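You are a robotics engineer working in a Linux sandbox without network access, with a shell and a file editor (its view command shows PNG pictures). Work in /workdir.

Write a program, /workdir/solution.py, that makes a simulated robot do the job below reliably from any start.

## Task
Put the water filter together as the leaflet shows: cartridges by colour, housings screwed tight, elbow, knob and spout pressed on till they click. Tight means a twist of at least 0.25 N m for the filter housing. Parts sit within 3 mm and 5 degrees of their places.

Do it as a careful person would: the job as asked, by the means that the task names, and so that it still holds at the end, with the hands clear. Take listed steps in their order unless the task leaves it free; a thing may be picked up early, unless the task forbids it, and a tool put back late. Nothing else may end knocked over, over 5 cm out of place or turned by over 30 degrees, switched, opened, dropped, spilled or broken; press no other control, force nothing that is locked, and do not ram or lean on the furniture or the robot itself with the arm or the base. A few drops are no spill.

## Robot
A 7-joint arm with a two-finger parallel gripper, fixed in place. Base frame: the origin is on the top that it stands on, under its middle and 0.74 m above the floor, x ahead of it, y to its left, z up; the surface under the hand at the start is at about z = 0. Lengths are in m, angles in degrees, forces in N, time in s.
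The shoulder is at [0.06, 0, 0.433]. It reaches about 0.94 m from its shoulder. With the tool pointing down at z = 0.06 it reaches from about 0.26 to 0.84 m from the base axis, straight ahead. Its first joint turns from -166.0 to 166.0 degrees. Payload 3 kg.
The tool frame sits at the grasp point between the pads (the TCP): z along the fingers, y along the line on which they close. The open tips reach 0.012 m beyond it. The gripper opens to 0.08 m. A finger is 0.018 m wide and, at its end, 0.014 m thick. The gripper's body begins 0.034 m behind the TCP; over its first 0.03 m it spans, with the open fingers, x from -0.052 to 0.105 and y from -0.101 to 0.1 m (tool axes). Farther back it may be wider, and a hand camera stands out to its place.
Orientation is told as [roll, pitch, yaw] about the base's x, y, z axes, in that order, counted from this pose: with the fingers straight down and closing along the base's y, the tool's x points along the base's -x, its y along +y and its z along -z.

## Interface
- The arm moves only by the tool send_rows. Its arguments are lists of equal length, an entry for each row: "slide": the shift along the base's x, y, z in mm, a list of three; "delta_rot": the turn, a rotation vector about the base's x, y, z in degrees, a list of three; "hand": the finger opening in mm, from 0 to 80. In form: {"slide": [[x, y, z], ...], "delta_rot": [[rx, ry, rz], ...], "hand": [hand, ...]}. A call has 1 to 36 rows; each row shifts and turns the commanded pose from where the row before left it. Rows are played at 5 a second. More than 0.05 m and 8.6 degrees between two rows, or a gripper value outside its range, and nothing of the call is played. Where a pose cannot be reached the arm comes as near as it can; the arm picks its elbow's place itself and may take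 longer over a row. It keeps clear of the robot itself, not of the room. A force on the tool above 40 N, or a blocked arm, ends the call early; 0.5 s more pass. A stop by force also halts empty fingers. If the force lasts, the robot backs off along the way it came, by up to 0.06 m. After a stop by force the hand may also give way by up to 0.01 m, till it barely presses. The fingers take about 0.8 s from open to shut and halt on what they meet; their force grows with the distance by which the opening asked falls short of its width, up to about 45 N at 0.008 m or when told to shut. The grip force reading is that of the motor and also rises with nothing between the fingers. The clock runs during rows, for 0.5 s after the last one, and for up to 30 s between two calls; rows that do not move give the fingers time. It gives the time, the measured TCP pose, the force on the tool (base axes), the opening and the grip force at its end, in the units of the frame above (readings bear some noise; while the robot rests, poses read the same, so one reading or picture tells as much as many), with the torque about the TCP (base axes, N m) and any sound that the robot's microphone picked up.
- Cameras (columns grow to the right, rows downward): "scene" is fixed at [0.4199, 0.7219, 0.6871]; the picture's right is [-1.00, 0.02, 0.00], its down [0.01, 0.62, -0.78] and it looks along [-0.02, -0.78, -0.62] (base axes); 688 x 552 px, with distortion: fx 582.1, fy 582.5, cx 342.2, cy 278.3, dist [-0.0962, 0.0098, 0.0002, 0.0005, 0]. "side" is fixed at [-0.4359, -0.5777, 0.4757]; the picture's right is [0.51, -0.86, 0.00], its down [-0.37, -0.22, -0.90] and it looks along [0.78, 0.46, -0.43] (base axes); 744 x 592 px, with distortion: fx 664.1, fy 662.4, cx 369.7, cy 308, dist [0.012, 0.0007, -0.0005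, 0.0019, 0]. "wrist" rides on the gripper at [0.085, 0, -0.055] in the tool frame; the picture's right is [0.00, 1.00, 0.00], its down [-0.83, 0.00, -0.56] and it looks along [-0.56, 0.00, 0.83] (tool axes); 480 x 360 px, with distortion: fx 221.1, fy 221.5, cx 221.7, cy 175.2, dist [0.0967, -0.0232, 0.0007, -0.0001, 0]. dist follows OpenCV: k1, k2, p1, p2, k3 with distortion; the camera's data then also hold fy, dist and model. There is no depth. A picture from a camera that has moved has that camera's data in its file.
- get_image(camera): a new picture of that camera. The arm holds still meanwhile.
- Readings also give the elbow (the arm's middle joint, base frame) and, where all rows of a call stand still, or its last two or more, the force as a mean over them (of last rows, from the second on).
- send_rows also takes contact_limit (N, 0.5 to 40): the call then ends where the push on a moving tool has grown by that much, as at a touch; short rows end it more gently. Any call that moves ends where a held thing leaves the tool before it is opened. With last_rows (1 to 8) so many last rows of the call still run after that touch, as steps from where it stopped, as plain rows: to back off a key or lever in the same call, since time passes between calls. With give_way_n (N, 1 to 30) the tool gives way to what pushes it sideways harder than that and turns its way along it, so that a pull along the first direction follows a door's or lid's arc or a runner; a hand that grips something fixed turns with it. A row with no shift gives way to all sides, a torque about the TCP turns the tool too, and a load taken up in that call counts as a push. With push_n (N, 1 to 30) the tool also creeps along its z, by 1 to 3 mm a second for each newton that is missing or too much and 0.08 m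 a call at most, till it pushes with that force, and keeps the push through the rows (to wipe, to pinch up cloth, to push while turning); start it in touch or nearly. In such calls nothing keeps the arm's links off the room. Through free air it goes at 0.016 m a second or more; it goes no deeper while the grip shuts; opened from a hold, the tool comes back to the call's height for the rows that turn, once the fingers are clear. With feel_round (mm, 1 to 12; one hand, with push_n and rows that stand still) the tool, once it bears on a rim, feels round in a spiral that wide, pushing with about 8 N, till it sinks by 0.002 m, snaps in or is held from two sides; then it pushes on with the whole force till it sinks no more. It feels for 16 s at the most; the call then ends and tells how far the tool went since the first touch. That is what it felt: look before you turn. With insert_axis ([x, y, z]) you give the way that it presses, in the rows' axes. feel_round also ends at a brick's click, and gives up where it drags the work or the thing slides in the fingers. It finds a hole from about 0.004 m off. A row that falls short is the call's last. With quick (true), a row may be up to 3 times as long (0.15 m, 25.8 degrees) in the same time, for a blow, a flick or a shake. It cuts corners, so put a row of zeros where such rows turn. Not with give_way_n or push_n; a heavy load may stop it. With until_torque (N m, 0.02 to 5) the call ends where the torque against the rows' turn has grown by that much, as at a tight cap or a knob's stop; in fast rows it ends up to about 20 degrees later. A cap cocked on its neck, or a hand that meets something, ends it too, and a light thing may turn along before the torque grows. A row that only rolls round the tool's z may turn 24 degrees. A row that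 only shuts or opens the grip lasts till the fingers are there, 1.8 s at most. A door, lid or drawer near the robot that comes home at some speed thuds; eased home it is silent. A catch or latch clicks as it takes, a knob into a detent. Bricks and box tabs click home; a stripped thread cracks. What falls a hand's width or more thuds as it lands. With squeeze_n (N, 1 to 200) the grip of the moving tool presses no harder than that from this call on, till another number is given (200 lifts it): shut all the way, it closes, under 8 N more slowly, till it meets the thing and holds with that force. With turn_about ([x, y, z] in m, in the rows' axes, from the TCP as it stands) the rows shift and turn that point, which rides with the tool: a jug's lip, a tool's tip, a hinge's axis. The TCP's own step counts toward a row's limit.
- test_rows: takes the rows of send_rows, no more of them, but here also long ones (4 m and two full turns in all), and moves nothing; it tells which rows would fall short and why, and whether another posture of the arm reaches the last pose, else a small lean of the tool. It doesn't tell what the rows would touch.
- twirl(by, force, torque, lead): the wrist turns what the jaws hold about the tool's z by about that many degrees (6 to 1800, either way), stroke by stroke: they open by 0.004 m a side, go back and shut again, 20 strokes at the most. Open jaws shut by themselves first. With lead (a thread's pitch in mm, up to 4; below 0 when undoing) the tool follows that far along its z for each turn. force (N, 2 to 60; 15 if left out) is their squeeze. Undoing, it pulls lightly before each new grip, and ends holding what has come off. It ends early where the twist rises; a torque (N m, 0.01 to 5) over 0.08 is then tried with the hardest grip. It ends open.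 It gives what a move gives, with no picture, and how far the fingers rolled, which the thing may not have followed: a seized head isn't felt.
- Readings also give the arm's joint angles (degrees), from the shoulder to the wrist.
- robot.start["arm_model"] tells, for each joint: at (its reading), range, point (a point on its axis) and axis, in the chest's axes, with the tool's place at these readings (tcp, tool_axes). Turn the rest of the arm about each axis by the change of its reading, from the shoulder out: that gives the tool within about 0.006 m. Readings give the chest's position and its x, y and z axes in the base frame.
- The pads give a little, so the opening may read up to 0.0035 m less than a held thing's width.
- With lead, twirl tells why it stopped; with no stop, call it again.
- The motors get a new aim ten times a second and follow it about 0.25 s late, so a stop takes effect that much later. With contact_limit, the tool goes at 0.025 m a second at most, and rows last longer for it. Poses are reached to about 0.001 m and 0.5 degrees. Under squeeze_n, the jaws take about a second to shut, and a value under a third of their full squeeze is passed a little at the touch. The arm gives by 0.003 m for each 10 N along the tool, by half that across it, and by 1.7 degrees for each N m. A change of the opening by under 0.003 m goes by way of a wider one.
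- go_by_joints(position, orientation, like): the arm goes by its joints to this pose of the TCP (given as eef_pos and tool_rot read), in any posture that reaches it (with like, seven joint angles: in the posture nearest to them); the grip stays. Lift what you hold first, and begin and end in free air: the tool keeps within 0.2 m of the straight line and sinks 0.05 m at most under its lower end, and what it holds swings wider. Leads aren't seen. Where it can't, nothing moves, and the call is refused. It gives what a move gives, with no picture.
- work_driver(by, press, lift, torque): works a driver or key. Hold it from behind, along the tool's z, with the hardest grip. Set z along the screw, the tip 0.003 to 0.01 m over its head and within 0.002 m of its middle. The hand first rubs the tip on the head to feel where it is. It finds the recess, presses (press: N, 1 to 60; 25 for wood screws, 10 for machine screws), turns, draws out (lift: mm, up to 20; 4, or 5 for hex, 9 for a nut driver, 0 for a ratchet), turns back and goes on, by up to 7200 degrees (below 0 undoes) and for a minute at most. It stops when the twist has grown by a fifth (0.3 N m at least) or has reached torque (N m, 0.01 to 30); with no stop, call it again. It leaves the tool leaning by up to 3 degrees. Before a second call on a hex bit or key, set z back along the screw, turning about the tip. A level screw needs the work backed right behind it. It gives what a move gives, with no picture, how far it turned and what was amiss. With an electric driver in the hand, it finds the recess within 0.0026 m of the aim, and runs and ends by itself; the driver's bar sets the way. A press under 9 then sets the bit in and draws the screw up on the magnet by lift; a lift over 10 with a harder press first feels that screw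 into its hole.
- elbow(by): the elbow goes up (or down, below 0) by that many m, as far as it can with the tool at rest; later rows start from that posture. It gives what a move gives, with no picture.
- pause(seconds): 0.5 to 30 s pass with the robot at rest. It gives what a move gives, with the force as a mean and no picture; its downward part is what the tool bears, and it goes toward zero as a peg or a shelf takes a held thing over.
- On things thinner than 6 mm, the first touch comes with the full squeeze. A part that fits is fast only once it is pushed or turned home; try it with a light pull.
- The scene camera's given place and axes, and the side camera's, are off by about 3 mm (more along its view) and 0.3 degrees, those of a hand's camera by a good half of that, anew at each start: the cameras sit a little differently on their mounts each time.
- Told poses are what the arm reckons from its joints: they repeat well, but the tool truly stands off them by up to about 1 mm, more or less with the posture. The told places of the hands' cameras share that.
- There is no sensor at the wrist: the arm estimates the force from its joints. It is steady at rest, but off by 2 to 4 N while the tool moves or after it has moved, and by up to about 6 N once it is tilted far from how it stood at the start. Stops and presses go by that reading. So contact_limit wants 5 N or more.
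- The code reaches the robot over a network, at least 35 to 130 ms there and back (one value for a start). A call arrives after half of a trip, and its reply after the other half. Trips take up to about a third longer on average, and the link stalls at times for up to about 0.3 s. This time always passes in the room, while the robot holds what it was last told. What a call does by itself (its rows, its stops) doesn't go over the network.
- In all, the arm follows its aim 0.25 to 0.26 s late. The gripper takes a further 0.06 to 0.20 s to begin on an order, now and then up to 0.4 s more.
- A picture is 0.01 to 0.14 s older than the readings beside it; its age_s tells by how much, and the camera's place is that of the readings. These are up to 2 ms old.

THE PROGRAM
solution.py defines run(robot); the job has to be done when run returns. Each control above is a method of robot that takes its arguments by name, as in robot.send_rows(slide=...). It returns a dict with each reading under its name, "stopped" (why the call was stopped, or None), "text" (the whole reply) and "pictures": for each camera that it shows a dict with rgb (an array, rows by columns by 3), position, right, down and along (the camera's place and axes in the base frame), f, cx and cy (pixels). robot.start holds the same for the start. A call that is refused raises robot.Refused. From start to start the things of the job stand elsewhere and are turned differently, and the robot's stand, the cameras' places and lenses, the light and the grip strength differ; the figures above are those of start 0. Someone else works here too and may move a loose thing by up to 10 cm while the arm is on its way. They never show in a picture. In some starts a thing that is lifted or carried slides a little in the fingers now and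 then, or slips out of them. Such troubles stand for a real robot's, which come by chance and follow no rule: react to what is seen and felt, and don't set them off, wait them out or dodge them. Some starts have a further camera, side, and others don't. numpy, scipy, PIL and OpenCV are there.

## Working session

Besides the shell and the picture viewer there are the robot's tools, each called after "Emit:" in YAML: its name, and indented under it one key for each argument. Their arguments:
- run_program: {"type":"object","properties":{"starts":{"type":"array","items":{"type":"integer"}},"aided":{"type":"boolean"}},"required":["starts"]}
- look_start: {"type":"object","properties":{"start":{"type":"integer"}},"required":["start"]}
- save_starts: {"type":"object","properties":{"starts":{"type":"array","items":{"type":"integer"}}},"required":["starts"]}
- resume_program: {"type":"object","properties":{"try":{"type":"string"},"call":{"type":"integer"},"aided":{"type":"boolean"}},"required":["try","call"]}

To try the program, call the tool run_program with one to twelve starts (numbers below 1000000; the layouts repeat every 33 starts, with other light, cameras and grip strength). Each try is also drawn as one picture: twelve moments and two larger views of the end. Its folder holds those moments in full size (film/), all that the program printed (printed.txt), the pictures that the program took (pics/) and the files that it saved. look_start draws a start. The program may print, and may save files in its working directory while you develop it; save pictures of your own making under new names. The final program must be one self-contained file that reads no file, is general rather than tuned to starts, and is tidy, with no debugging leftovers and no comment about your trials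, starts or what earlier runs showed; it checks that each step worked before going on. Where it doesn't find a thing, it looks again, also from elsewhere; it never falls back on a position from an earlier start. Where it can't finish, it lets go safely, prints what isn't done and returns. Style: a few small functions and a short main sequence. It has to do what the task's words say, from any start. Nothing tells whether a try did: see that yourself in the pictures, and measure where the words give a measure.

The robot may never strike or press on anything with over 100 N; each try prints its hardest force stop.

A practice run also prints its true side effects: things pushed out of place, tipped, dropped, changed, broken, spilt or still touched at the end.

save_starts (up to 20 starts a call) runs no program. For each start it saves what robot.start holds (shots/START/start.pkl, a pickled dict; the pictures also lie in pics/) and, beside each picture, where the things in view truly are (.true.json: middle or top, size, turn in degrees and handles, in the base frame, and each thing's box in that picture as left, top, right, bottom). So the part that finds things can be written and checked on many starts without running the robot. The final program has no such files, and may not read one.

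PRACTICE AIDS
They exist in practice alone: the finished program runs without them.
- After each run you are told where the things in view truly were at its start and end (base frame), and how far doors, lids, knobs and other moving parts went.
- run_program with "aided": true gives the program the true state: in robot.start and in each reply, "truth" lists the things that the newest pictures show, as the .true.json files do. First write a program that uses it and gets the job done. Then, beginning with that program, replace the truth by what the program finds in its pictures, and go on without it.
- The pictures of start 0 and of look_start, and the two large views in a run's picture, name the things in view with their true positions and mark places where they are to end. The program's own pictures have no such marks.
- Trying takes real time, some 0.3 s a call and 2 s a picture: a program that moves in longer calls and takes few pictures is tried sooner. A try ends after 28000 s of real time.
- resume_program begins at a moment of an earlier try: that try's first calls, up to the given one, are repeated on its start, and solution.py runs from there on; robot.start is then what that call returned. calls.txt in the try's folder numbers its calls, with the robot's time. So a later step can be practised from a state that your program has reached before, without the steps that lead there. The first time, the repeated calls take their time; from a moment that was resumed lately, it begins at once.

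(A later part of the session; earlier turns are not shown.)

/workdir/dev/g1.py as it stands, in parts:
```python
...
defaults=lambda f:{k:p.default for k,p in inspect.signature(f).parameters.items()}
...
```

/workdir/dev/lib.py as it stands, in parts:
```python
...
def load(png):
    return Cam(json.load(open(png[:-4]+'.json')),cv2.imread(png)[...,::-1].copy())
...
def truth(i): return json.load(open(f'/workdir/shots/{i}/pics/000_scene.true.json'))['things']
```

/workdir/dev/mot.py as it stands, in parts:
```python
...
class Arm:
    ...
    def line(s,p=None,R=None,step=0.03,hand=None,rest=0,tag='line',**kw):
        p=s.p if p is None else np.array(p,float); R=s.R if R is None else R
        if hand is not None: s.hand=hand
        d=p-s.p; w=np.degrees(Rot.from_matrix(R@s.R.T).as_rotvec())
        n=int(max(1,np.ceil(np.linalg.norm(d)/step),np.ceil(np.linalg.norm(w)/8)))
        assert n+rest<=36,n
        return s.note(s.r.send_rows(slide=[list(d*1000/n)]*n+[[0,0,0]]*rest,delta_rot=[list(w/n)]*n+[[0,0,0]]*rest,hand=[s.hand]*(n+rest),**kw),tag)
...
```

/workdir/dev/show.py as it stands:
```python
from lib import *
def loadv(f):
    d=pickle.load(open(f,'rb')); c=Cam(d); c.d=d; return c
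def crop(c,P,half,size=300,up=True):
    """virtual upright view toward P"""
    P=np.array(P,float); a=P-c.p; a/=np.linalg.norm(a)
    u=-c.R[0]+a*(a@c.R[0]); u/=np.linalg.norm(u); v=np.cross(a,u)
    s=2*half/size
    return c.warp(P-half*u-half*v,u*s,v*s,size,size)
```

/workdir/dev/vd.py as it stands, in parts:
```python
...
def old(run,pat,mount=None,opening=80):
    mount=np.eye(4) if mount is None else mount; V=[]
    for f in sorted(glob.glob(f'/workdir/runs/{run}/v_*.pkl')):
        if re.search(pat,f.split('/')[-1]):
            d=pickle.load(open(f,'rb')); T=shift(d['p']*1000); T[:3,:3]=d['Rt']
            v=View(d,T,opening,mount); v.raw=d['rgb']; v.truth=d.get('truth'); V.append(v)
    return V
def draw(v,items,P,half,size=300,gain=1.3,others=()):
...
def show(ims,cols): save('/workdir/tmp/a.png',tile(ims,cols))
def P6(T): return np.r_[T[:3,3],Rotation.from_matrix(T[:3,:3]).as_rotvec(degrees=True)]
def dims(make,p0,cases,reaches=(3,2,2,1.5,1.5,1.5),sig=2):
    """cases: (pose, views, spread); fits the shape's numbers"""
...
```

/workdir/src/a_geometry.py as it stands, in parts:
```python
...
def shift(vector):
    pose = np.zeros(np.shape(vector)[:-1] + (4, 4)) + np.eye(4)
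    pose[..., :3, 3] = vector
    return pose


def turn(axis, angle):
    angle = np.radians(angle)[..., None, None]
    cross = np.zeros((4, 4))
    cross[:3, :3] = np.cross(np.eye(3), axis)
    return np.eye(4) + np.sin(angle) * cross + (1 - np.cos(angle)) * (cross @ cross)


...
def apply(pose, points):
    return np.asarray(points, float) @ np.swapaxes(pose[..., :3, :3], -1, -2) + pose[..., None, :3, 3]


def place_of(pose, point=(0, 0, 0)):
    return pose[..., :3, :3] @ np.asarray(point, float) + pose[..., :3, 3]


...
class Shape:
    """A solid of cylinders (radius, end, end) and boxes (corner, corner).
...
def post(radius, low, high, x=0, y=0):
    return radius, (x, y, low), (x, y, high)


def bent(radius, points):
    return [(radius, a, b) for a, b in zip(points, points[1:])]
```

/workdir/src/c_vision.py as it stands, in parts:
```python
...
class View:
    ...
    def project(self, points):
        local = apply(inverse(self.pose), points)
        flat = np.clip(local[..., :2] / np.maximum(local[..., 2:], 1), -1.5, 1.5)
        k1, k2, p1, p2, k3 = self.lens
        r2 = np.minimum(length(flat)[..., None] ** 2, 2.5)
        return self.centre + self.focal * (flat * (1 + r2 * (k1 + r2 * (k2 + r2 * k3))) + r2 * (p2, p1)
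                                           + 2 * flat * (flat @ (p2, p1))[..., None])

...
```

```bash
cd /workdir && cat dev/vd.py dev/g1.py dev/kin2.py dev/lib.py solution.py
```

```text
import sys,glob,pickle,json,re,os
def source(): return ''.join(open(f).read() for f in sorted(glob.glob('/workdir/src/?_*.py')))
open('/workdir/dev/sol.py','w').write(source())
from sol import *
import sol
from lib import tile,save,truth
np.set_printoptions(precision=2,suppress=True,linewidth=170)
def old(run,pat,mount=None,opening=80):
    mount=np.eye(4) if mount is None else mount; V=[]
    for f in sorted(glob.glob(f'/workdir/runs/{run}/v_*.pkl')):
        if re.search(pat,f.split('/')[-1]):
            d=pickle.load(open(f,'rb')); T=shift(d['p']*1000); T[:3,:3]=d['Rt']
            v=View(d,T,opening,mount); v.raw=d['rgb']; v.truth=d.get('truth'); V.append(v)
    return V
def draw(v,items,P,half,size=300,gain=1.3,others=()):
    P=np.array(P,float); e=place_of(v.pose); a=unit(P-e); D=length(P-e)
    u=unit(-v.pose[:3,0]+a*(a@v.pose[:3,0])); w=np.cross(a,u); g=(np.arange(size)+.5)/size*2*half-half
    px=v.project(P+g[None,:,None]*u+g[:,None,None]*w).astype(np.float32)
    im=cv2.convertScaleAbs(cv2.remap(getattr(v,'raw',v.rgb),px,None,cv2.INTER_CUBIC),alpha=gain); im[sample(v.open,px)<.5,1]//=2
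    for k,(shape,pose) in enumerate(items):
        l,_,_,sh=v.outline(shape,pose,others); q=apply(pose,l[sh])-e; q=q*(D/(q@a))[:,None]
        for x,y in zip(q@u,q@w):
            x,y=int((x+half)/half/2*size),int((y+half)/half/2*size)
            if 0<=x<size-1 and 0<=y<size-1: im[y:y+2,x:x+2]=[(255,0,0),(0,255,0)][k%2]
    return im
def show(ims,cols): save('/workdir/tmp/a.png',tile(ims,cols))
def P6(T): return np.r_[T[:3,3],Rotation.from_matrix(T[:3,:3]).as_rotvec(degrees=True)]
def dims(make,p0,cases,reaches=(3,2,2,1.5,1.5,1.5),sig=2):
    """cases: (pose, views, spread); fits the shape's numbers"""
    names=list(p0); x0=np.array([p0[k] for k in names],float); x=x0.copy(); poses=[c[0] for c in cases]
    for reach in reaches:
        S=make(**dict(zip(names,x))); SS=[]
        for i in range(len(x)):
            for h in(.01,-.01):
                s=make(**dict(zip(names,x+h*np.eye(len(x))[i])))
                if len(s.edges[0])==len(S.edges[0]): SS.append((s,h)); break
        J=[];r=[];w=[]; n=len(x)+6*len(cases)
        for c,(p,V,spread) in enumerate(cases):
            ax=shift(place_of(poses[c],S.middle))
            for v in V:
                l,px,nr,sh=v.outline(S,poses[c])
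                if not sh.any(): continue
                o,cl=nearest_edges(v,px[sh],nr[sh],reach); j=np.zeros((len(px),n))
                for i,(s,h) in enumerate(SS): j[:,i]=((v.project(apply(poses[c],s.outline(apply(inverse(poses[c]),[place_of(v.pose)]))[0]))-px)*nr).sum(1)/h*sig
                for i in range(6): j[:,len(x)+6*c+i]=((v.project(apply(ax@twist(np.eye(6)[i]*.01*spread[i])@inverse(ax)@poses[c],l))-px)*nr).sum(1)/.01
                J.append(j[sh]);r.append(o);w.append(cl)
        J=np.vstack(J);r=np.concatenate(r);w=np.concatenate(w); st=np.zeros(n)
        for sc in(reach/2,reach/3,reach/4):
            W=J.T*(w/(1+((r-J@st)/sc)**2)); st=np.linalg.solve(W@J+np.eye(n),W@r-np.r_[(x-x0)/sig,np.zeros(n-len(x))])
        x+=st[:len(x)]*sig
        for c,(p,V,spread) in enumerate(cases):
            ax=shift(place_of(poses[c],S.middle)); poses[c]=ax@twist(st[len(x)+6*c:][:6]*spread)@inverse(ax)@poses[c]
    print({k:round(float(a),1) for k,a in zip(names,x)},'res',np.median(np.abs(r[w>.3])).round(2),len(r))
    return dict(zip(names,x)),poses
from vd import *
def base(zb=48,rb=23,zn=64,rn=6.5,zi=54,ri=12,rih=6.5,ix=-150,iy=12,sx=150,sy=20,zs=54,rs=12,rsh=6.3,vx=150,vy=-34,zd=36,rv=13,zv=49,rvs=3.7,ox=55.5,oy=-38,rd=6.3,zt=32,pitch=86):
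    return Shape([c for x in(-pitch,0,pitch) for c in(post(rb,zt,zb,x,14),post(rn,zb,zn,x,14),post(rd,zt,zt+.1,x+ox-86,oy))]+[post(ri,zt,zi,ix,iy),post(rih,zi,zi+.1,ix,iy),post(rs,zt,zs,sx,sy),post(rsh,zs,zs+.1,sx,sy),post(rv,zt,zd,vx,vy),post(rvs,zd,zv,vx,vy)])
import inspect
defaults=lambda f:{k:p.default for k,p in inspect.signature(f).parameters.items()}
if __name__=='__main__':
  V=old('013_start100','base'); V2=old('004_start1','base')
  T=shift([399.1,-191.2,0])@turn(Z,46.24); p=defaults(base); TT=[T,T]
  for it in range(4):
    for k,W in enumerate((V,V2)):
        TT[k]=refine(base(**p),TT[k],W,[3,3,2 if k==0 else 0,0,0,1],mount_spread=[2,2,2,.2,.2,.2]); print(P6(TT[k]),P6(W[0].mount),match(base(**p),TT[k][None],W))
    p,TT=dims(base,p,[(TT[0],V,[1,1,0,0,0,1]),(TT[1],V2,[1,1,0,0,0,1])])
  T=TT[0]; S=base(**p); pickle.dump((V[0].mount,V2[0].mount),open('mounts.pkl','wb'))
  V+=old('013_start100','pre|post',V[0].mount,12)
  show([draw(V[k],[(S,T)],place_of(T,(x,y,45)),h) for k,x,y,h in((0,-150,12,30),(1,-150,12,30),(10,-150,12,30),(1,-86,0,50),(0,-86,0,50),(5,150,0,50),(4,150,0,50),(5,86,0,50),(8,0,0,200),(9,0,0,200))],5)
import numpy as np
SHOULDER=np.array([.06,0,.433]); FLIP=np.diag([-1.,1,-1])
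LOW=np.array([-164,-99,-164,6,-164,-33,-209.]); HIGH=np.array([164,99,164,174,164,179,119.])
def turn(axis,deg):
    t=np.radians(deg); R=np.zeros(np.shape(t)+(3,3)); i,j=(axis+1)%3,(axis+2)%3
    R[...,axis,axis]=1; R[...,i,i]=R[...,j,j]=np.cos(t); R[...,j,i]=np.sin(t); R[...,i,j]=-np.sin(t)
    return R
def mv(R,v): return (R@np.asarray(v,float)[...,None])[...,0]
def tr(R): return np.swapaxes(R,-1,-2)
UPPER=np.array([.0825,0,.316]); FORE=np.array([-.0825,0,.384]); WRIST=np.array([.088,0,-.207])
def links(q):
    q=np.moveaxis(np.asarray(q,float),-1,0)
    R1=turn(2,q[0]); R3=R1@turn(1,q[1])@turn(2,q[2]); R4=R3@turn(1,q[3]); R5=R4@turn(2,q[4]); R6=R5@turn(1,q[5]-180)
    E=SHOULDER+mv(R3,UPPER); W=E+mv(R4,FORE)
    return [(SHOULDER+0*E,R1),(E,R3),(W,R5),(W,R6),(W+mv(R6,WRIST),R6@turn(2,-q[6])@FLIP)]
def ik(p,R,q7,branch,back):
    R6=R@FLIP@turn(2,q7); w=mv(tr(R6),p-SHOULDER)-WRIST
    a,b=np.linalg.norm(UPPER),np.linalg.norm(FORE)
    with np.errstate(invalid='ignore'):
        q4=np.degrees(np.arccos(((w*w).sum(-1)-a*a-b*b)/(2*a*b))+np.arcsin(UPPER[0]/a)-np.arcsin(FORE[0]/b))
        v=mv(turn(1,-q4),UPPER)+FORE
        q6=np.degrees(np.arctan2(-w[...,0],w[...,2])+branch*np.arccos(v[...,2]/np.hypot(w[...,0],w[...,2])))
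    u=mv(turn(1,q6),w); q5=np.degrees(np.arctan2(-u[...,1]*v[...,0],u[...,0]*v[...,0]))
    R3=R6@turn(1,-q6)@turn(2,-q5)@turn(1,-q4)
    q1=np.degrees(np.arctan2(back*R3[...,1,2],back*R3[...,0,2])); q2=back*np.degrees(np.arccos(np.clip(R3[...,2,2],-1,1)))
    q3=np.degrees(np.arctan2(back*R3[...,2,1],-back*R3[...,2,0]))
    return np.stack(np.broadcast_arrays(q1,q2,q3,q4,q5,(q6+270)%360-90,q7),-1)
def postures(p,R):
    q7,br,bk=[x.ravel() for x in np.meshgrid(np.arange(-205,120,5.),[1,-1],[1,-1])]
    q=ik(np.array(p),R,q7,br,bk); m=np.minimum(q-LOW,HIGH-q).min(-1)
    ok=m>0
    return q[ok],m[ok],br[ok],bk[ok]
import numpy as np, cv2, json, glob, pickle
from scipy.spatial.transform import Rotation as Rot
R0=np.diag([-1.,1,-1])
def rot(r): return Rot.from_euler('xyz',r,degrees=True).as_matrix()@R0
def rpy(R): return Rot.from_matrix(R@R0).as_euler('xyz',degrees=True)
def Rz(a): return Rot.from_euler('z',a,degrees=True).as_matrix()
class Cam:
    def __init__(s,d,rgb=None):
        s.p=np.array(d['position'],float); R=np.array([d['right'],d['down'],d['along']],float)
        u,_,v=np.linalg.svd(R); s.R=u@v
        s.K=np.array([[d['f'],0,d['cx']],[0,d.get('fy',d['f']),d['cy']],[0,0,1]]); s.D=np.array(d.get('dist',[0]*5),float)
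        s.rgb=d['rgb'] if rgb is None else rgb
    def proj(s,P):
        q=(np.asarray(P,float)-s.p)@s.R.T
        z=np.maximum(q[...,2],1e-3); x=q[...,0]/z; y=q[...,1]/z
        k1,k2,p1,p2,k3=s.D; r2=np.minimum(x*x+y*y,3.0); g=1+r2*(k1+r2*(k2+r2*k3))
        return np.stack([s.K[0,0]*(x*g+2*p1*x*y+p2*(r2+2*x*x))+s.K[0,2], s.K[1,1]*(y*g+p1*(r2+2*y*y)+2*p2*x*y)+s.K[1,2]],-1)
    def ray(s,uv):
        uv=np.asarray(uv,float); q=cv2.undistortPointsIter(uv.reshape(-1,1,2),s.K,s.D,None,None,(3,30,1e-9)).reshape(-1,2)
        d=np.c_[q,np.ones(len(q))]@s.R
        return (d/np.linalg.norm(d,axis=1,keepdims=True)).reshape(uv.shape[:-1]+(3,))
    def hit(s,uv,z):
        d=s.ray(uv); return s.p+d*((z-s.p[2])/d[...,2])[...,None]
    def warp(s,o,u,v,nu,nv):
        a,b=np.meshgrid(np.arange(nu),np.arange(nv))
        uv=s.proj(np.asarray(o)+a[...,None]*np.asarray(u)+b[...,None]*np.asarray(v)).astype(np.float32)
        return cv2.remap(s.rgb,uv[...,0],uv[...,1],cv2.INTER_CUBIC)
def load(png):
    return Cam(json.load(open(png[:-4]+'.json')),cv2.imread(png)[...,::-1].copy())
def save(f,rgb): cv2.imwrite(f,rgb[...,::-1])
def tri(cams,uvs):
    A=np.zeros((3,3));b=np.zeros(3)
    for c,uv in zip(cams,uvs):
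        d=c.ray(uv);M=np.eye(3)-np.outer(d,d);A+=M;b+=M@c.p
    return np.linalg.solve(A,b)
def tile(ims,cols):
    h=max(i.shape[0] for i in ims); w=max(i.shape[1] for i in ims); rows=(len(ims)+cols-1)//cols
    M=np.zeros((rows*h,cols*w,3),np.uint8)
    for k,i in enumerate(ims):
        r,c=divmod(k,cols); M[r*h:r*h+i.shape[0],c*w:c*w+i.shape[1]]=i
    return M
def truth(i): return json.load(open(f'/workdir/shots/{i}/pics/000_scene.true.json'))['things']
import sys,time,traceback; sys.path.insert(0,'/workdir/dev')
from aid2 import *
Z=np.array([0,0,1.])
def run(robot):
    A=Arm(robot)
    try:
        A.line([*A.p[:2],.40])
        azs=np.arange(-105,106,30.)
        if az(A.p)>0: azs=azs[::-1]
        for a in azs:
            hop(A,np.array([.06,0,.36])+Rz(a)@[.38,0,0],ori(a,20)); A.pic('survey')
        for name in('elbow','screen'):
            t=np.array(A.things(name)[0]['centre']); a=az(t); r=np.hypot(t[0]-.06,t[1])
            if t[1]>-.13 and t[0]>.25: continue
            for da in(-12,12):
                p=np.array([.06,0,.225])+Rz(a+da)@[np.clip(r+.02,.3,.45),0,0]
                hop(A,p,ori(a+da,25 if r>.25 else 42)); A.pic(name)
    except Exception: A.log(traceback.format_exc()); print('crash')
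```

```bash
cd /workdir && cat dev/mot.py dev/aid.py dev/aid2.py | head -230; ls runs/014_start0 runs/012_start1 runs/004_start1 runs/013_start100 runs/007_start1 runs/008_start1 runs/009_start1| head -220 | tr '\n' ' '
```

```text
from lib import *; from kin import *
class Arm:
    def __init__(s,robot,log='log.txt'):
        s.r=robot; s.f=open(log,'w'); s.note(robot.start); s.hand=80; s.n=0
    def log(s,*a):
        print(*a,file=s.f,flush=True)
    def note(s,r,tag=''):
        if 'eef_pos' in r:
            s.last=r; s.p=np.array(r['eef_pos']); s.R=rot(r['tool_rot']); s.q=np.array(r['joint angles']); s.F=np.array(r['contact_force'])
            extra=[l for l in r['text'].split('\n') if l.split(':')[0] not in('clock','eef_pos','tool_rot','contact_force','ft_torque','gripper_width','finger_force','joint angles','elbow','chest position','chest axes')]
            extra=[l.replace('the commanded pose is now the measured one','').replace('the force on the tool','F')[:230] for l in extra if not l.startswith(('joints allow','stops so far','mean force'))]
            J=lambda v,k=1,f='%.1f':' '.join(f%(x*k) for x in v)
            s.log(tag,r['clock'],'p',J(r['eef_pos'],1000),'r',J(r['tool_rot']),'F',J(r['contact_force']),'Tz',r['ft_torque'][2],'w',J([r['gripper_width']],1000),r['finger_force'],*extra)
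        if r.get('truth'): s.truth=r['truth']
        return r
    def jump(s,p,R,like=None):
        q=natural(p,R)[0] if like is None else like
        return s.note(s.r.go_by_joints(position=[float(x) for x in p],orientation=[float(x) for x in rpy(R)],like=[float(x) for x in q]),'jump')
    def line(s,p=None,R=None,step=0.03,hand=None,rest=0,tag='line',**kw):
        p=s.p if p is None else np.array(p,float); R=s.R if R is None else R
        if hand is not None: s.hand=hand
        d=p-s.p; w=np.degrees(Rot.from_matrix(R@s.R.T).as_rotvec())
        n=int(max(1,np.ceil(np.linalg.norm(d)/step),np.ceil(np.linalg.norm(w)/8)))
        assert n+rest<=36,n
        return s.note(s.r.send_rows(slide=[list(d*1000/n)]*n+[[0,0,0]]*rest,delta_rot=[list(w/n)]*n+[[0,0,0]]*rest,hand=[s.hand]*(n+rest),**kw),tag)
    def rows(s,slide,turn=None,hand=None,tag='rows',**kw):
        if hand is not None: s.hand=hand
        n=len(slide); turn=[[0,0,0]]*n if turn is None else turn
        return s.note(s.r.send_rows(slide=[list(map(float,x)) for x in slide],delta_rot=[list(map(float,x)) for x in turn],hand=[s.hand]*n,**kw),tag)
    def grip(s,w,**kw): return s.rows([[0,0,0]],hand=w,tag='grip',**kw)
    def pic(s,name=None,cam='wrist'):
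        r=s.r.get_image(camera=cam); d=r['pictures'][cam]
        if r.get('truth'): s.truth=r['truth']
        s.n+=1
        pickle.dump(dict(d,p=s.p,Rt=s.R,truth=r.get('truth')),open(f'v_{s.n:03d}_{name or cam}.pkl','wb'))
        return Cam(d)
    def things(s,name): return [t for t in s.truth if name in t['name']]
def view(target,yaw,dist,tilt=0,off=0):
    """tool pose with the camera's axis (turned by off) through target"""
    R=Rz(yaw)@Rot.from_euler('y',tilt,degrees=True).as_matrix()@R0
    a=np.radians(34.1+off)
    return np.array(target)-R@(np.array([.085,0,-.055])+dist*np.array([-np.sin(a),0,np.cos(a)])),R
from mot import *
def down(yaw): return Rz(yaw)@R0
def az(p): return np.degrees(np.arctan2(p[1],p[0]-.06))
def setup(robot):
    A=Arm(robot); A.pic('s','scene')
    b=A.things('filter base')[0]; c=np.array([.3991,-.1912,0]); B=Rz(46.24)
    A.W=lambda x,y,z:c+B@[x,y,z]
    return A
def over(A,p,R,z=.26):
    A.line([*A.p[:2],max(z,A.p[2])],step=.04,tag='up'); A.jump([p[0],p[1],z],R)
def exact(A,p,R=None,**kw):
    A.line(p,R,**kw)
    if np.linalg.norm(A.p-p)>.0004 and not A.last['stopped']: A.line(p,R,tag='fix')
def report(A,name):
    A.pic('s','scene')
    for t in A.things(name)[:4]: A.log('   TRUE',t['name'][-8:],t['centre'],t['yaw'],t['tilt'],t['foot_top_z'],t['size'])
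def ori(yaw,tilt=0): return Rz(yaw)@Rot.from_euler('y',tilt,degrees=True).as_matrix()@R0
def creep(A,n,step,tag='creep',lim=25):
    F0=A.F.copy()
    for i in range(n):
        A.rows([[0,0,-step]],tag=tag)
        if A.F[2]-F0[2]>lim or A.last['stopped']: break
def variant():
    import os
    for i in range(100):
        try: os.close(os.open(f'/tmp/variant_{i}',os.O_CREAT|os.O_EXCL)); return i
        except FileExistsError: pass
from aid import *
import kin2
def best(p,R):
    Q,m,br,bk=kin2.postures(p,R)
    if not len(Q): return None
    c=np.abs(Q[:,2])/30+np.maximum(0,12-m)/2+np.abs(Q[:,4])/100
    return Q[c.argmin()]
def hop(A,p,R,q=None):
    q=best(p,R) if q is None else q; q0=A.q.copy()
    n=int(np.ceil(np.abs(q-q0)[:6].max()/50+1e-3))
    for k in range(1,n+1):
        qq=q0+(q-q0)*k/n; pp,RR=kin2.links(qq)[-1]
        try: A.jump(pp,RR,qq); A.log('    want',np.round(qq),'got',np.round(A.q))
        except A.r.Refused as e: A.log('REFUSED',np.round(qq),str(e)[:200])
def over(A,p,R,z=.28):
    A.line([*A.p[:2],max(z,A.p[2])],step=.04,tag='up'); hop(A,[p[0],p[1],z],R)
def test(A,slides,turns=None):
    r=A.r.test_rows(slide=[[float(x*1000) for x in s] for s in slides],delta_rot=[list(map(float,t)) for t in turns] if turns else [[0,0,0]]*len(slides),hand=[A.hand]*len(slides))
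    A.log('TEST',np.round(slides,3).tolist(),turns,r['text'][:420].replace('\n','|'))
runs/004_start1: calls.txt film film.png log.txt pics printed.txt solution.py v_001_base.pkl v_002_base.pkl v_003_base.pkl v_004_base.pkl v_005_base.pkl v_006_base.pkl v_007_base.pkl v_008_base.pkl v_009_base.pkl v_010_base.pkl v_011_base.pkl v_012_base.pkl v_013_base.pkl v_014_base.pkl v_015_base.pkl v_016_base.pkl v_017_base.pkl v_018_base.pkl v_019_base.pkl v_020_base.pkl v_021_baseall.pkl v_022_elbow.pkl v_023_elbow.pkl v_024_elbow.pkl v_025_screen.pkl v_026_screen.pkl v_027_stopper.pkl v_028_stopper.pkl v_029_mat.pkl v_030_mat.pkl  runs/007_start1: calls.txt film film.png log.txt pics printed.txt solution.py v_001_s.pkl v_002_pre.pkl v_003_held.pkl v_004_s.pkl v_005_above.pkl v_006_s.pkl v_007_put.pkl v_008_after.pkl v_009_s.pkl v_010_pre.pkl v_011_held.pkl v_012_s.pkl v_013_above.pkl v_014_s.pkl v_015_put.pkl v_016_after.pkl v_017_s.pkl  runs/008_start1: calls.txt film film.png log.txt pics printed.txt solution.py v_001_s.pkl v_002_after.pkl v_003_s.pkl v_004_s.pkl v_005_pre.pkl v_006_above.pkl v_007_put.pkl v_008_s.pkl  runs/009_start1: calls.txt film film.png log.txt pics printed.txt solution.py v_001_s.pkl v_002_s.pkl v_003_s.pkl v_004_s.pkl v_005_s.pkl v_006_tight.pkl  runs/012_start1: calls.txt film film.png log.txt pics printed.txt solution.py v_001_s.pkl v_002_held.pkl v_003_prescreen.pkl v_004_postscreen.pkl v_005_s.pkl v_006_preelbow.pkl v_007_postelbow.pkl v_008_s.pkl v_009_preknob.pkl v_010_postknob.pkl v_011_held.pkl v_012_s.pkl v_013_prespout.pkl v_014_postspout.pkl v_015_spout.pkl v_016_s.pkl v_017_precart.pkl v_018_postcart.pkl v_019_prestopper.pkl v_020_poststopper.pkl v_021_s.pkl  runs/013_start100: calls.txt film film.png log.txt pics printed.txt solution.py v_001_s.pkl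 v_002_base.pkl v_003_base.pkl v_004_base.pkl v_005_base.pkl v_006_base.pkl v_007_base.pkl v_008_base.pkl v_009_base.pkl v_010_base.pkl v_011_base.pkl v_012_screen.pkl v_013_held.pkl v_014_pre.pkl v_015_post.pkl v_016_s.pkl v_017_post.pkl v_018_s.pkl  runs/014_start0: calls.txt film film.png log.txt pics printed.txt solution.py v_001_survey.pkl v_002_survey.pkl v_003_survey.pkl v_004_survey.pkl v_005_survey.pkl v_006_survey.pkl v_007_survey.pkl v_008_survey.pkl v_009_elbow.pkl v_010_elbow.pkl v_011_screen.pkl v_012_screen.pkl 
```

View /workdir/start0/pics/000_scene.png

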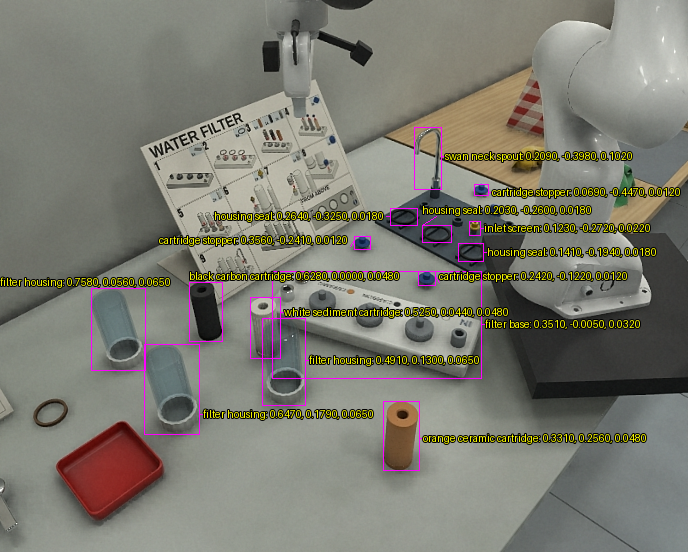

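View /workdir/start0/pics/000_side.png

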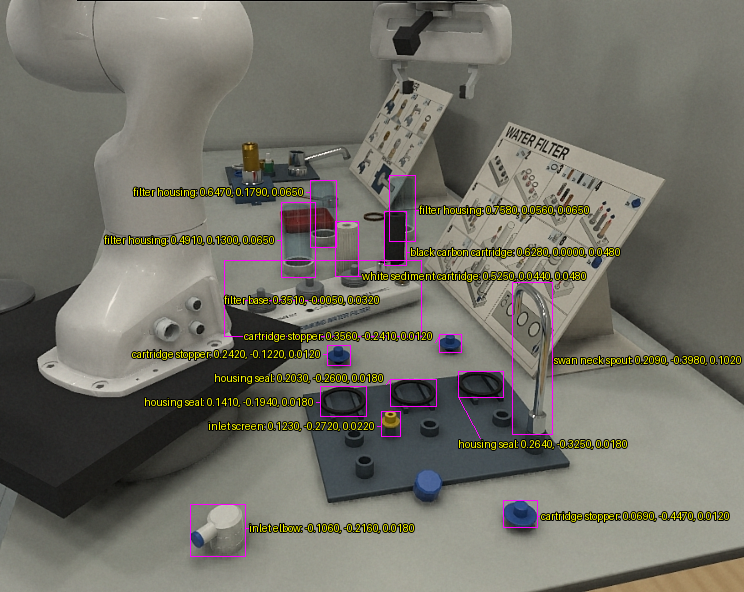

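```bash
cd /workdir/dev && cat sheet.py && python3 sheet.py 014_start0 'survey|elbow|screen' 4 1 && ls -la ../tmp | head; python3 -c "
from lib import *
for t in truth(0): print({k:v for k,v in t.items() if k!='box'})"
```

```text
import sys
from show import *
run,pat=sys.argv[1],sys.argv[2]; import re
cols=int(sys.argv[3]) if len(sys.argv)>3 else 4; sc=float(sys.argv[4]) if len(sys.argv)>4 else 1
ims=[]
for f in sorted(glob.glob(f'/workdir/runs/{run}*/v_*.pkl')):
    if re.search(pat,f.split('/')[-1]):
        im=loadv(f).rgb
        if im.shape[0]==360: im=im[::-1,::-1]
        im=cv2.resize(cv2.convertScaleAbs(im,alpha=1.3),(int(480*sc),int(360*sc)),interpolation=cv2.INTER_AREA if sc<1 else cv2.INTER_CUBIC)
        cv2.putText(im,f.split('/')[-1][2:-4],(4,14),0,.5,(255,255,0),1); ims.append(im)
save('/workdir/tmp/a.png',tile(ims,cols))
total 13348
drwxr-xr-x 2 agent agent    4096 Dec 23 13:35 .
drwxr-xr-x 9 agent agent    4096 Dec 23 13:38 ..
-rw-r--r-- 1 agent agent 3246439 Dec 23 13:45 a.png
-rw-r--r-- 1 agent agent 1546621 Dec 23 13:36 b.png
-rw-r--r-- 1 agent agent     664 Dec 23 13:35 c.py
-rw-r--r-- 1 agent agent 1284417 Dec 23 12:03 l.png
-rw-r--r-- 1 agent agent     707 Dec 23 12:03 lay.py
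-rw-r--r-- 1 agent agent 2713170 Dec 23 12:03 m0.png
-rw-r--r-- 1 agent agent 2370398 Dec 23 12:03 m1.png
{'name': 'filter base', 'centre': [0.351, -0.005, 0.032], 'size': [0.35, 0.116, 0.064], 'yaw': -25.0, 'tilt': 0, 'foot_top_z': [0.0, 0.064]}
{'name': 'housing seal', 'centre': [0.141, -0.194, 0.018], 'size': [0.057, 0.057, 0.004], 'yaw': -137.0, 'tilt': 0, 'foot_top_z': [0.016, 0.021]}
{'name': 'white sediment cartridge', 'centre': [0.525, 0.044, 0.048], 'size': [0.04, 0.04, 0.096], 'yaw': -72.0, 'tilt': 0, 'foot_top_z': [0.0, 0.096]}
{'name': 'cartridge stopper', 'centre': [0.356, -0.241, 0.012], 'size': [0.032, 0.032, 0.024], 'yaw': 142.0, 'tilt': 0, 'foot_top_z': [0.0, 0.024]}
{'name': 'housing seal', 'centre': [0.203, -0.26, 0.018], 'size': [0.057, 0.057, 0.004], 'yaw': -137.0, 'tilt': 0, 'foot_top_z': [0.016, 0.021]}
{'name': 'black carbon cartridge', 'centre': [0.628, 0.0, 0.048], 'size': [0.04, 0.04, 0.096], 'yaw': -152.0, 'tilt': 0, 'foot_top_z': [0.0, 0.096]}
{'name': 'cartridge stopper', 'centre': [0.069, -0.447, 0.012], 'size': [0.032, 0.032, 0.024], 'yaw': 48.0, 'tilt': 0, 'foot_top_z': [0.0, 0.024]}
{'name': 'housing seal', 'centre': [0.264, -0.325, 0.018], 'size': [0.057, 0.057, 0.004], 'yaw': -137.0, 'tilt': 0, 'foot_top_z': [0.016, 0.021]}
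{'name': 'orange ceramic cartridge', 'centre': [0.331, 0.256, 0.048], 'size': [0.04, 0.04, 0.096], 'yaw': -170.0, 'tilt': 0, 'foot_top_z': [0.0, 0.096]}
{'name': 'cartridge stopper', 'centre': [0.242, -0.122, 0.012], 'size': [0.032, 0.032, 0.024], 'yaw': -38.0, 'tilt': 0, 'foot_top_z': [0.0, 0.024]}
{'name': 'inlet screen', 'centre': [0.123, -0.272, 0.022], 'size': [0.022, 0.022, 0.028], 'yaw': 2.0, 'tilt': 0, 'foot_top_z': [0.008, 0.036]}
{'name': 'filter housing', 'centre': [0.491, 0.13, 0.065], 'size': [0.058, 0.058, 0.129], 'yaw': 101.0, 'tilt': 0, 'foot_top_z': [0.0, 0.129]}
{'name': 'filter housing', 'centre': [0.647, 0.179, 0.065], 'size': [0.058, 0.058, 0.129], 'yaw': 143.0, 'tilt': 0, 'foot_top_z': [0.0, 0.129]}
{'name': 'filter housing', 'centre': [0.758, 0.056, 0.065], 'size': [0.058, 0.058, 0.129], 'yaw': -171.0, 'tilt': 0, 'foot_top_z': [0.0, 0.129]}
{'name': 'inlet elbow', 'centre': [-0.106, -0.216, 0.018], 'size': [0.032, 0.05, 0.036], 'yaw': 81.0, 'tilt': 0, 'foot_top_z': [0.0, 0.036]}
{'name': 'swan neck spout', 'centre': [0.209, -0.398, 0.102], 'size': [0.019, 0.088, 0.174], 'yaw': 133.0, 'tilt': 3, 'foot_top_z': [0.013, 0.191]}
```

View /workdir/tmp/a.png

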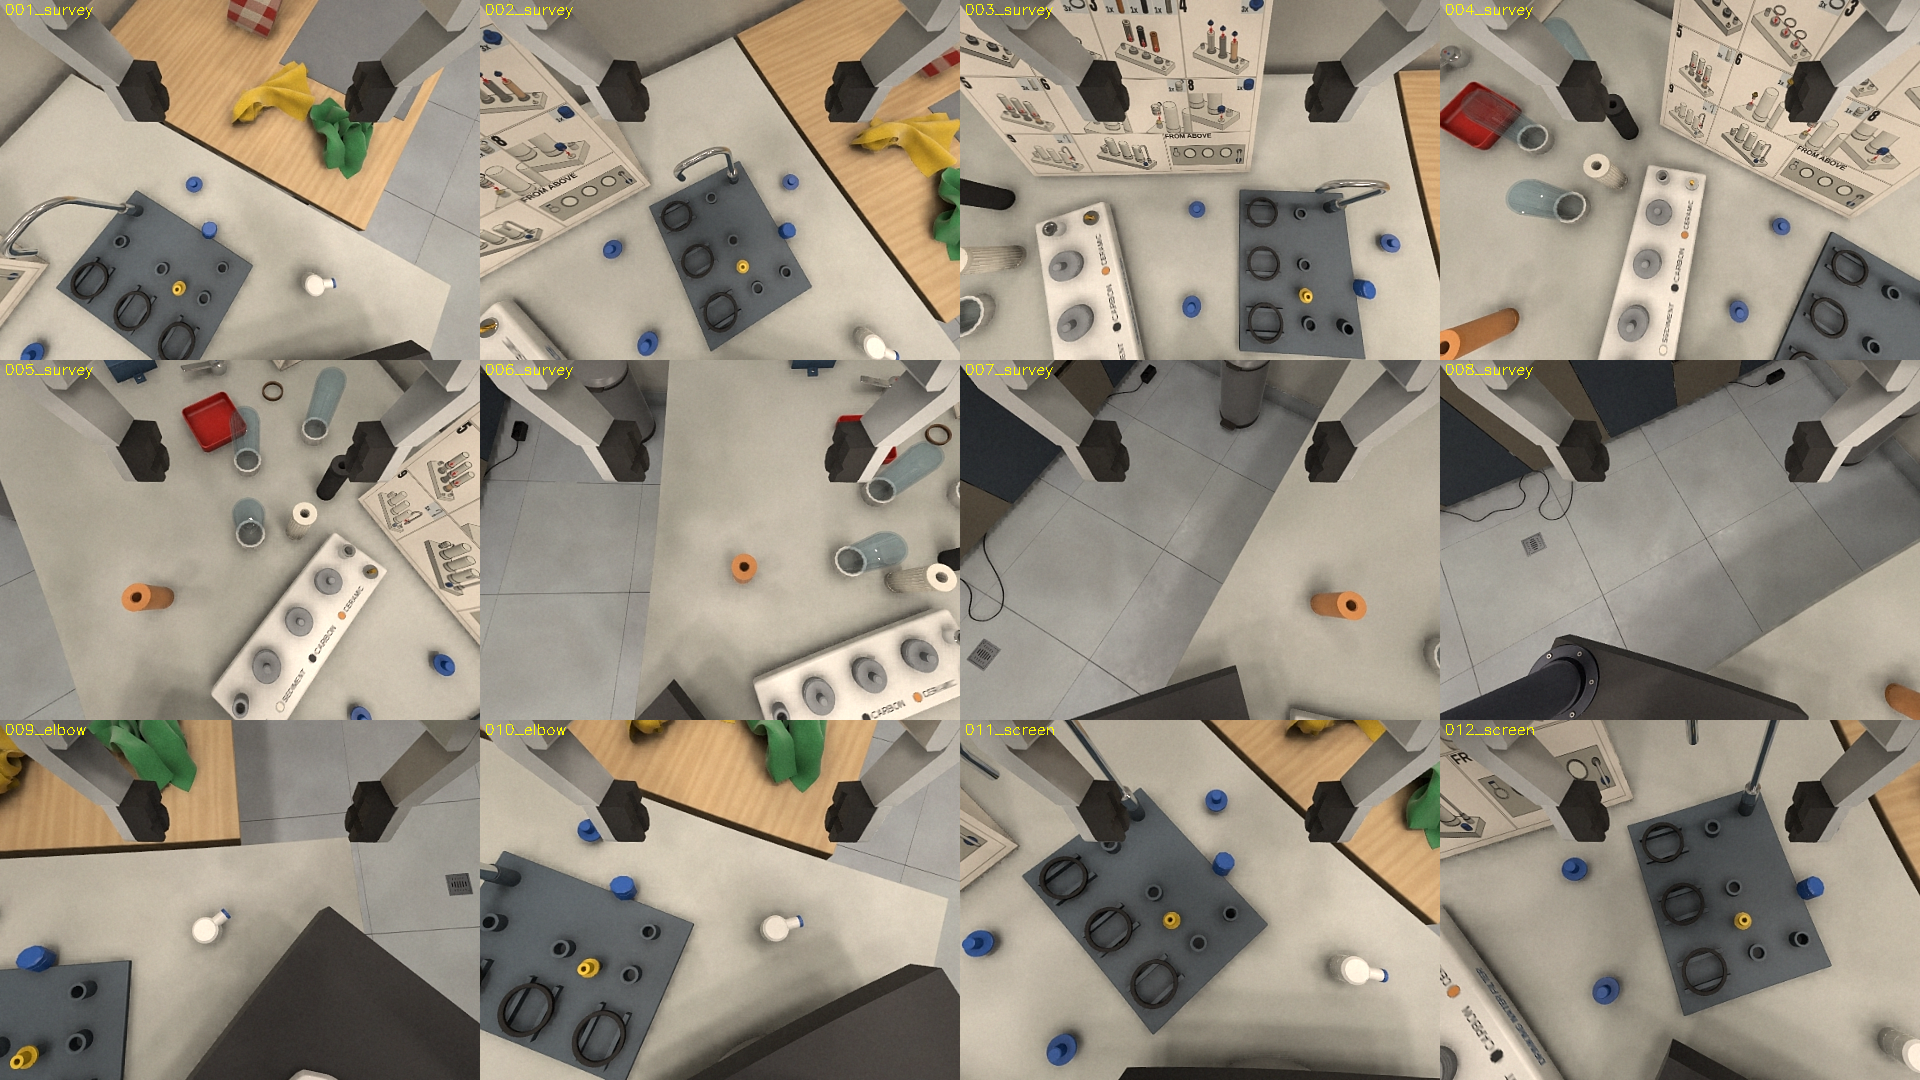

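```bash
cd /workdir/dev && cat > g2.py <<'E'
from vd import *
def rect(v,T,z,half,res):
    g=np.arange(-half,half,res); P=apply(T,np.stack(np.broadcast_arrays(g[None,:],-g[:,None],z),-1))
    return cv2.convertScaleAbs(cv2.remap(v.raw,v.project(P).astype(np.float32),None,cv2.INTER_CUBIC),alpha=1.8)
m100,m1=pickle.load(open('mounts.pkl','rb'))
ims=[]
for run,pat,st,mt in(('004_start1','029_mat',1,m1),('014_start0','012_',0,None),('014_start16','011_',16,None)):
    s=[t for t in truth(st) if 'seal' in t['name']]; print([(t['centre'],t['yaw']) for t in s],[(t['centre'],t['yaw']) for t in truth(st) if 'spout' in t['name']])
    c=np.mean([t['centre'] for t in s],0)*1000; T=shift([c[0],c[1],0])@turn(Z,s[0]['yaw'])
    im=rect(old(run,pat,mt)[0],T,8,160,.5)
    for k in range(-150,151,50):
        cv2.line(im,(320+2*k,0),(320+2*k,640),(255,255,0),1) if k==0 else cv2.line(im,(320+2*k,310),(320+2*k,330),(255,255,0),1)
        cv2.line(im,(310,320+2*k),(330,320+2*k),(255,255,0),1)
    ims.append(im)
show(ims,3)
E
python3 g2.py
```

```text
[([0.037, -0.222, 0.018], -138.0), ([0.097, -0.289, 0.018], -138.0), ([0.156, -0.357, 0.018], -138.0)] [([0.099, -0.428, 0.102], 131.0)]
[([0.141, -0.194, 0.018], -137.0), ([0.203, -0.26, 0.018], -137.0), ([0.264, -0.325, 0.018], -137.0)] [([0.209, -0.398, 0.102], 133.0)]
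[([0.23, -0.046, 0.018], -82.0), ([0.319, -0.034, 0.018], -82.0), ([0.408, -0.023, 0.018], -82.0)] [([0.435, -0.11, 0.102], -173.0)]
```

View /workdir/tmp/a.png

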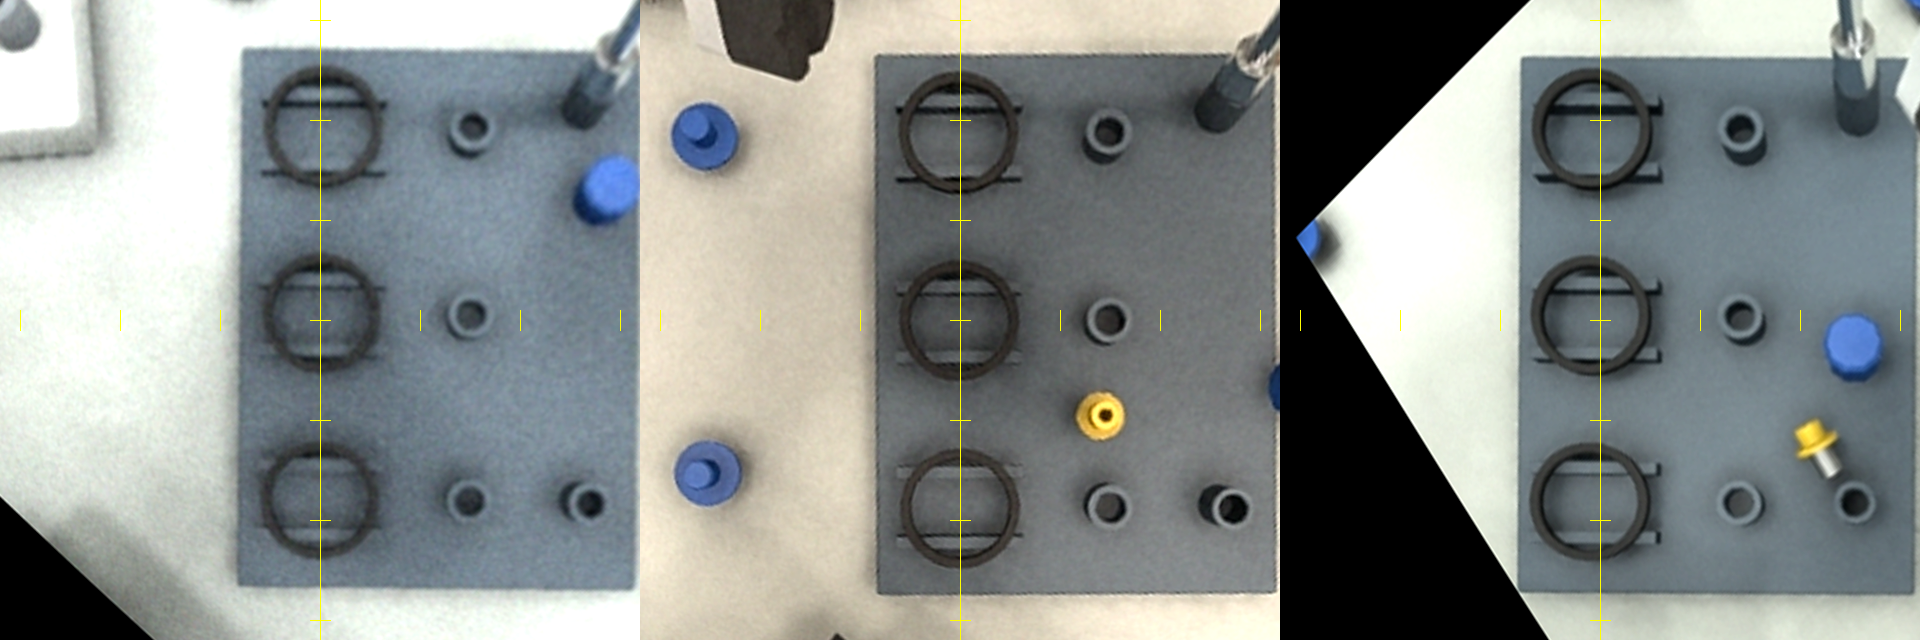

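```bash
cd /workdir/dev && cat > g3.py <<'E'
from vd import *
from g1 import defaults
m100,m1=pickle.load(open('mounts.pkl','rb'))
def mat(x0=-42,x1=158,yy=135,zt=8,xa=72,xb=128,py=90,r=9.5,rh=6.5,h=20,hb=20,hs=33,xs=128,ys=90):
    c=[(x0,-yy,zt),(x1,-yy,zt),(x1,yy,zt),(x0,yy,zt),(x0,-yy,zt)]
    return Shape([q for x,y,hh in((xa,-py,h),(xa,0,h),(xa,py,h),(xb,-py,hb)) for q in(post(r,zt,hh,x,y),post(rh,hh,hh+.1,x,y))]+[post(r,zt,hs,xs,ys)],lines=bent(0,c))
def matpose(st):
    s=[t for t in truth(st) if 'seal' in t['name']]
    c=np.mean([t['centre'] for t in s],0)*1000; return shift([c[0],c[1],0])@turn(Z,s[0]['yaw'])
if __name__=='__main__':
  V=old('004_start1','mat|screen|elbow',m1)+old('007_start1','002_pre',m1,16)+old('012_start1','015_spout',m1)
  T=matpose(1); p=defaults(mat)
  for it in range(3):
    p,(T,)=dims(mat,p,[(T,V,[.5,.5,0,0,0,.5])],sig=3)
  print(P6(T),P6(matpose(1)))
  S=mat(**p)
  show([draw(V[k],[(S,T)],place_of(T,(x,y,20)),h,380,1.8) for k,x,y,h in((3,128,-90,40),(4,128,-90,40),(3,72,-90,40),(5,128,90,50),(6,128,90,50),(5,50,0,160),(6,50,0,160),(7,72,-90,60))],4)
E
python3 g3.py; python3 sheet.py 012_start1 'held|pre|post|spout' 5 .8; cp ../tmp/a.png ../tmp/b.png; python3 g3.py >/dev/null
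```

```text
{'x0': -41.2, 'x1': 158.3, 'yy': 134.7, 'zt': 7.8, 'xa': 72.6, 'xb': 129.8, 'py': 89.7, 'r': 6.8, 'rh': 6.8, 'h': 20.8, 'hb': 20.3, 'hs': 32.1, 'xs': 127.0, 'ys': 89.1} res 0.29 851
{'x0': -41.3, 'x1': 158.3, 'yy': 134.6, 'zt': 8.0, 'xa': 72.5, 'xb': 130.7, 'py': 89.6, 'r': 6.8, 'rh': 6.7, 'h': 20.8, 'hb': 19.9, 'hs': 31.7, 'xs': 126.9, 'ys': 89.2} res 0.31 843
{'x0': -41.2, 'x1': 158.3, 'yy': 134.5, 'zt': 8.2, 'xa': 72.6, 'xb': 130.7, 'py': 89.7, 'r': 6.8, 'rh': 6.7, 'h': 20.8, 'hb': 19.9, 'hs': 31.4, 'xs': 126.9, 'ys': 89.4} res 0.27 843
[  96.62 -289.88    0.     -0.     -0.   -138.57] [  96.67 -289.33    0.     -0.     -0.   -138.  ]
```

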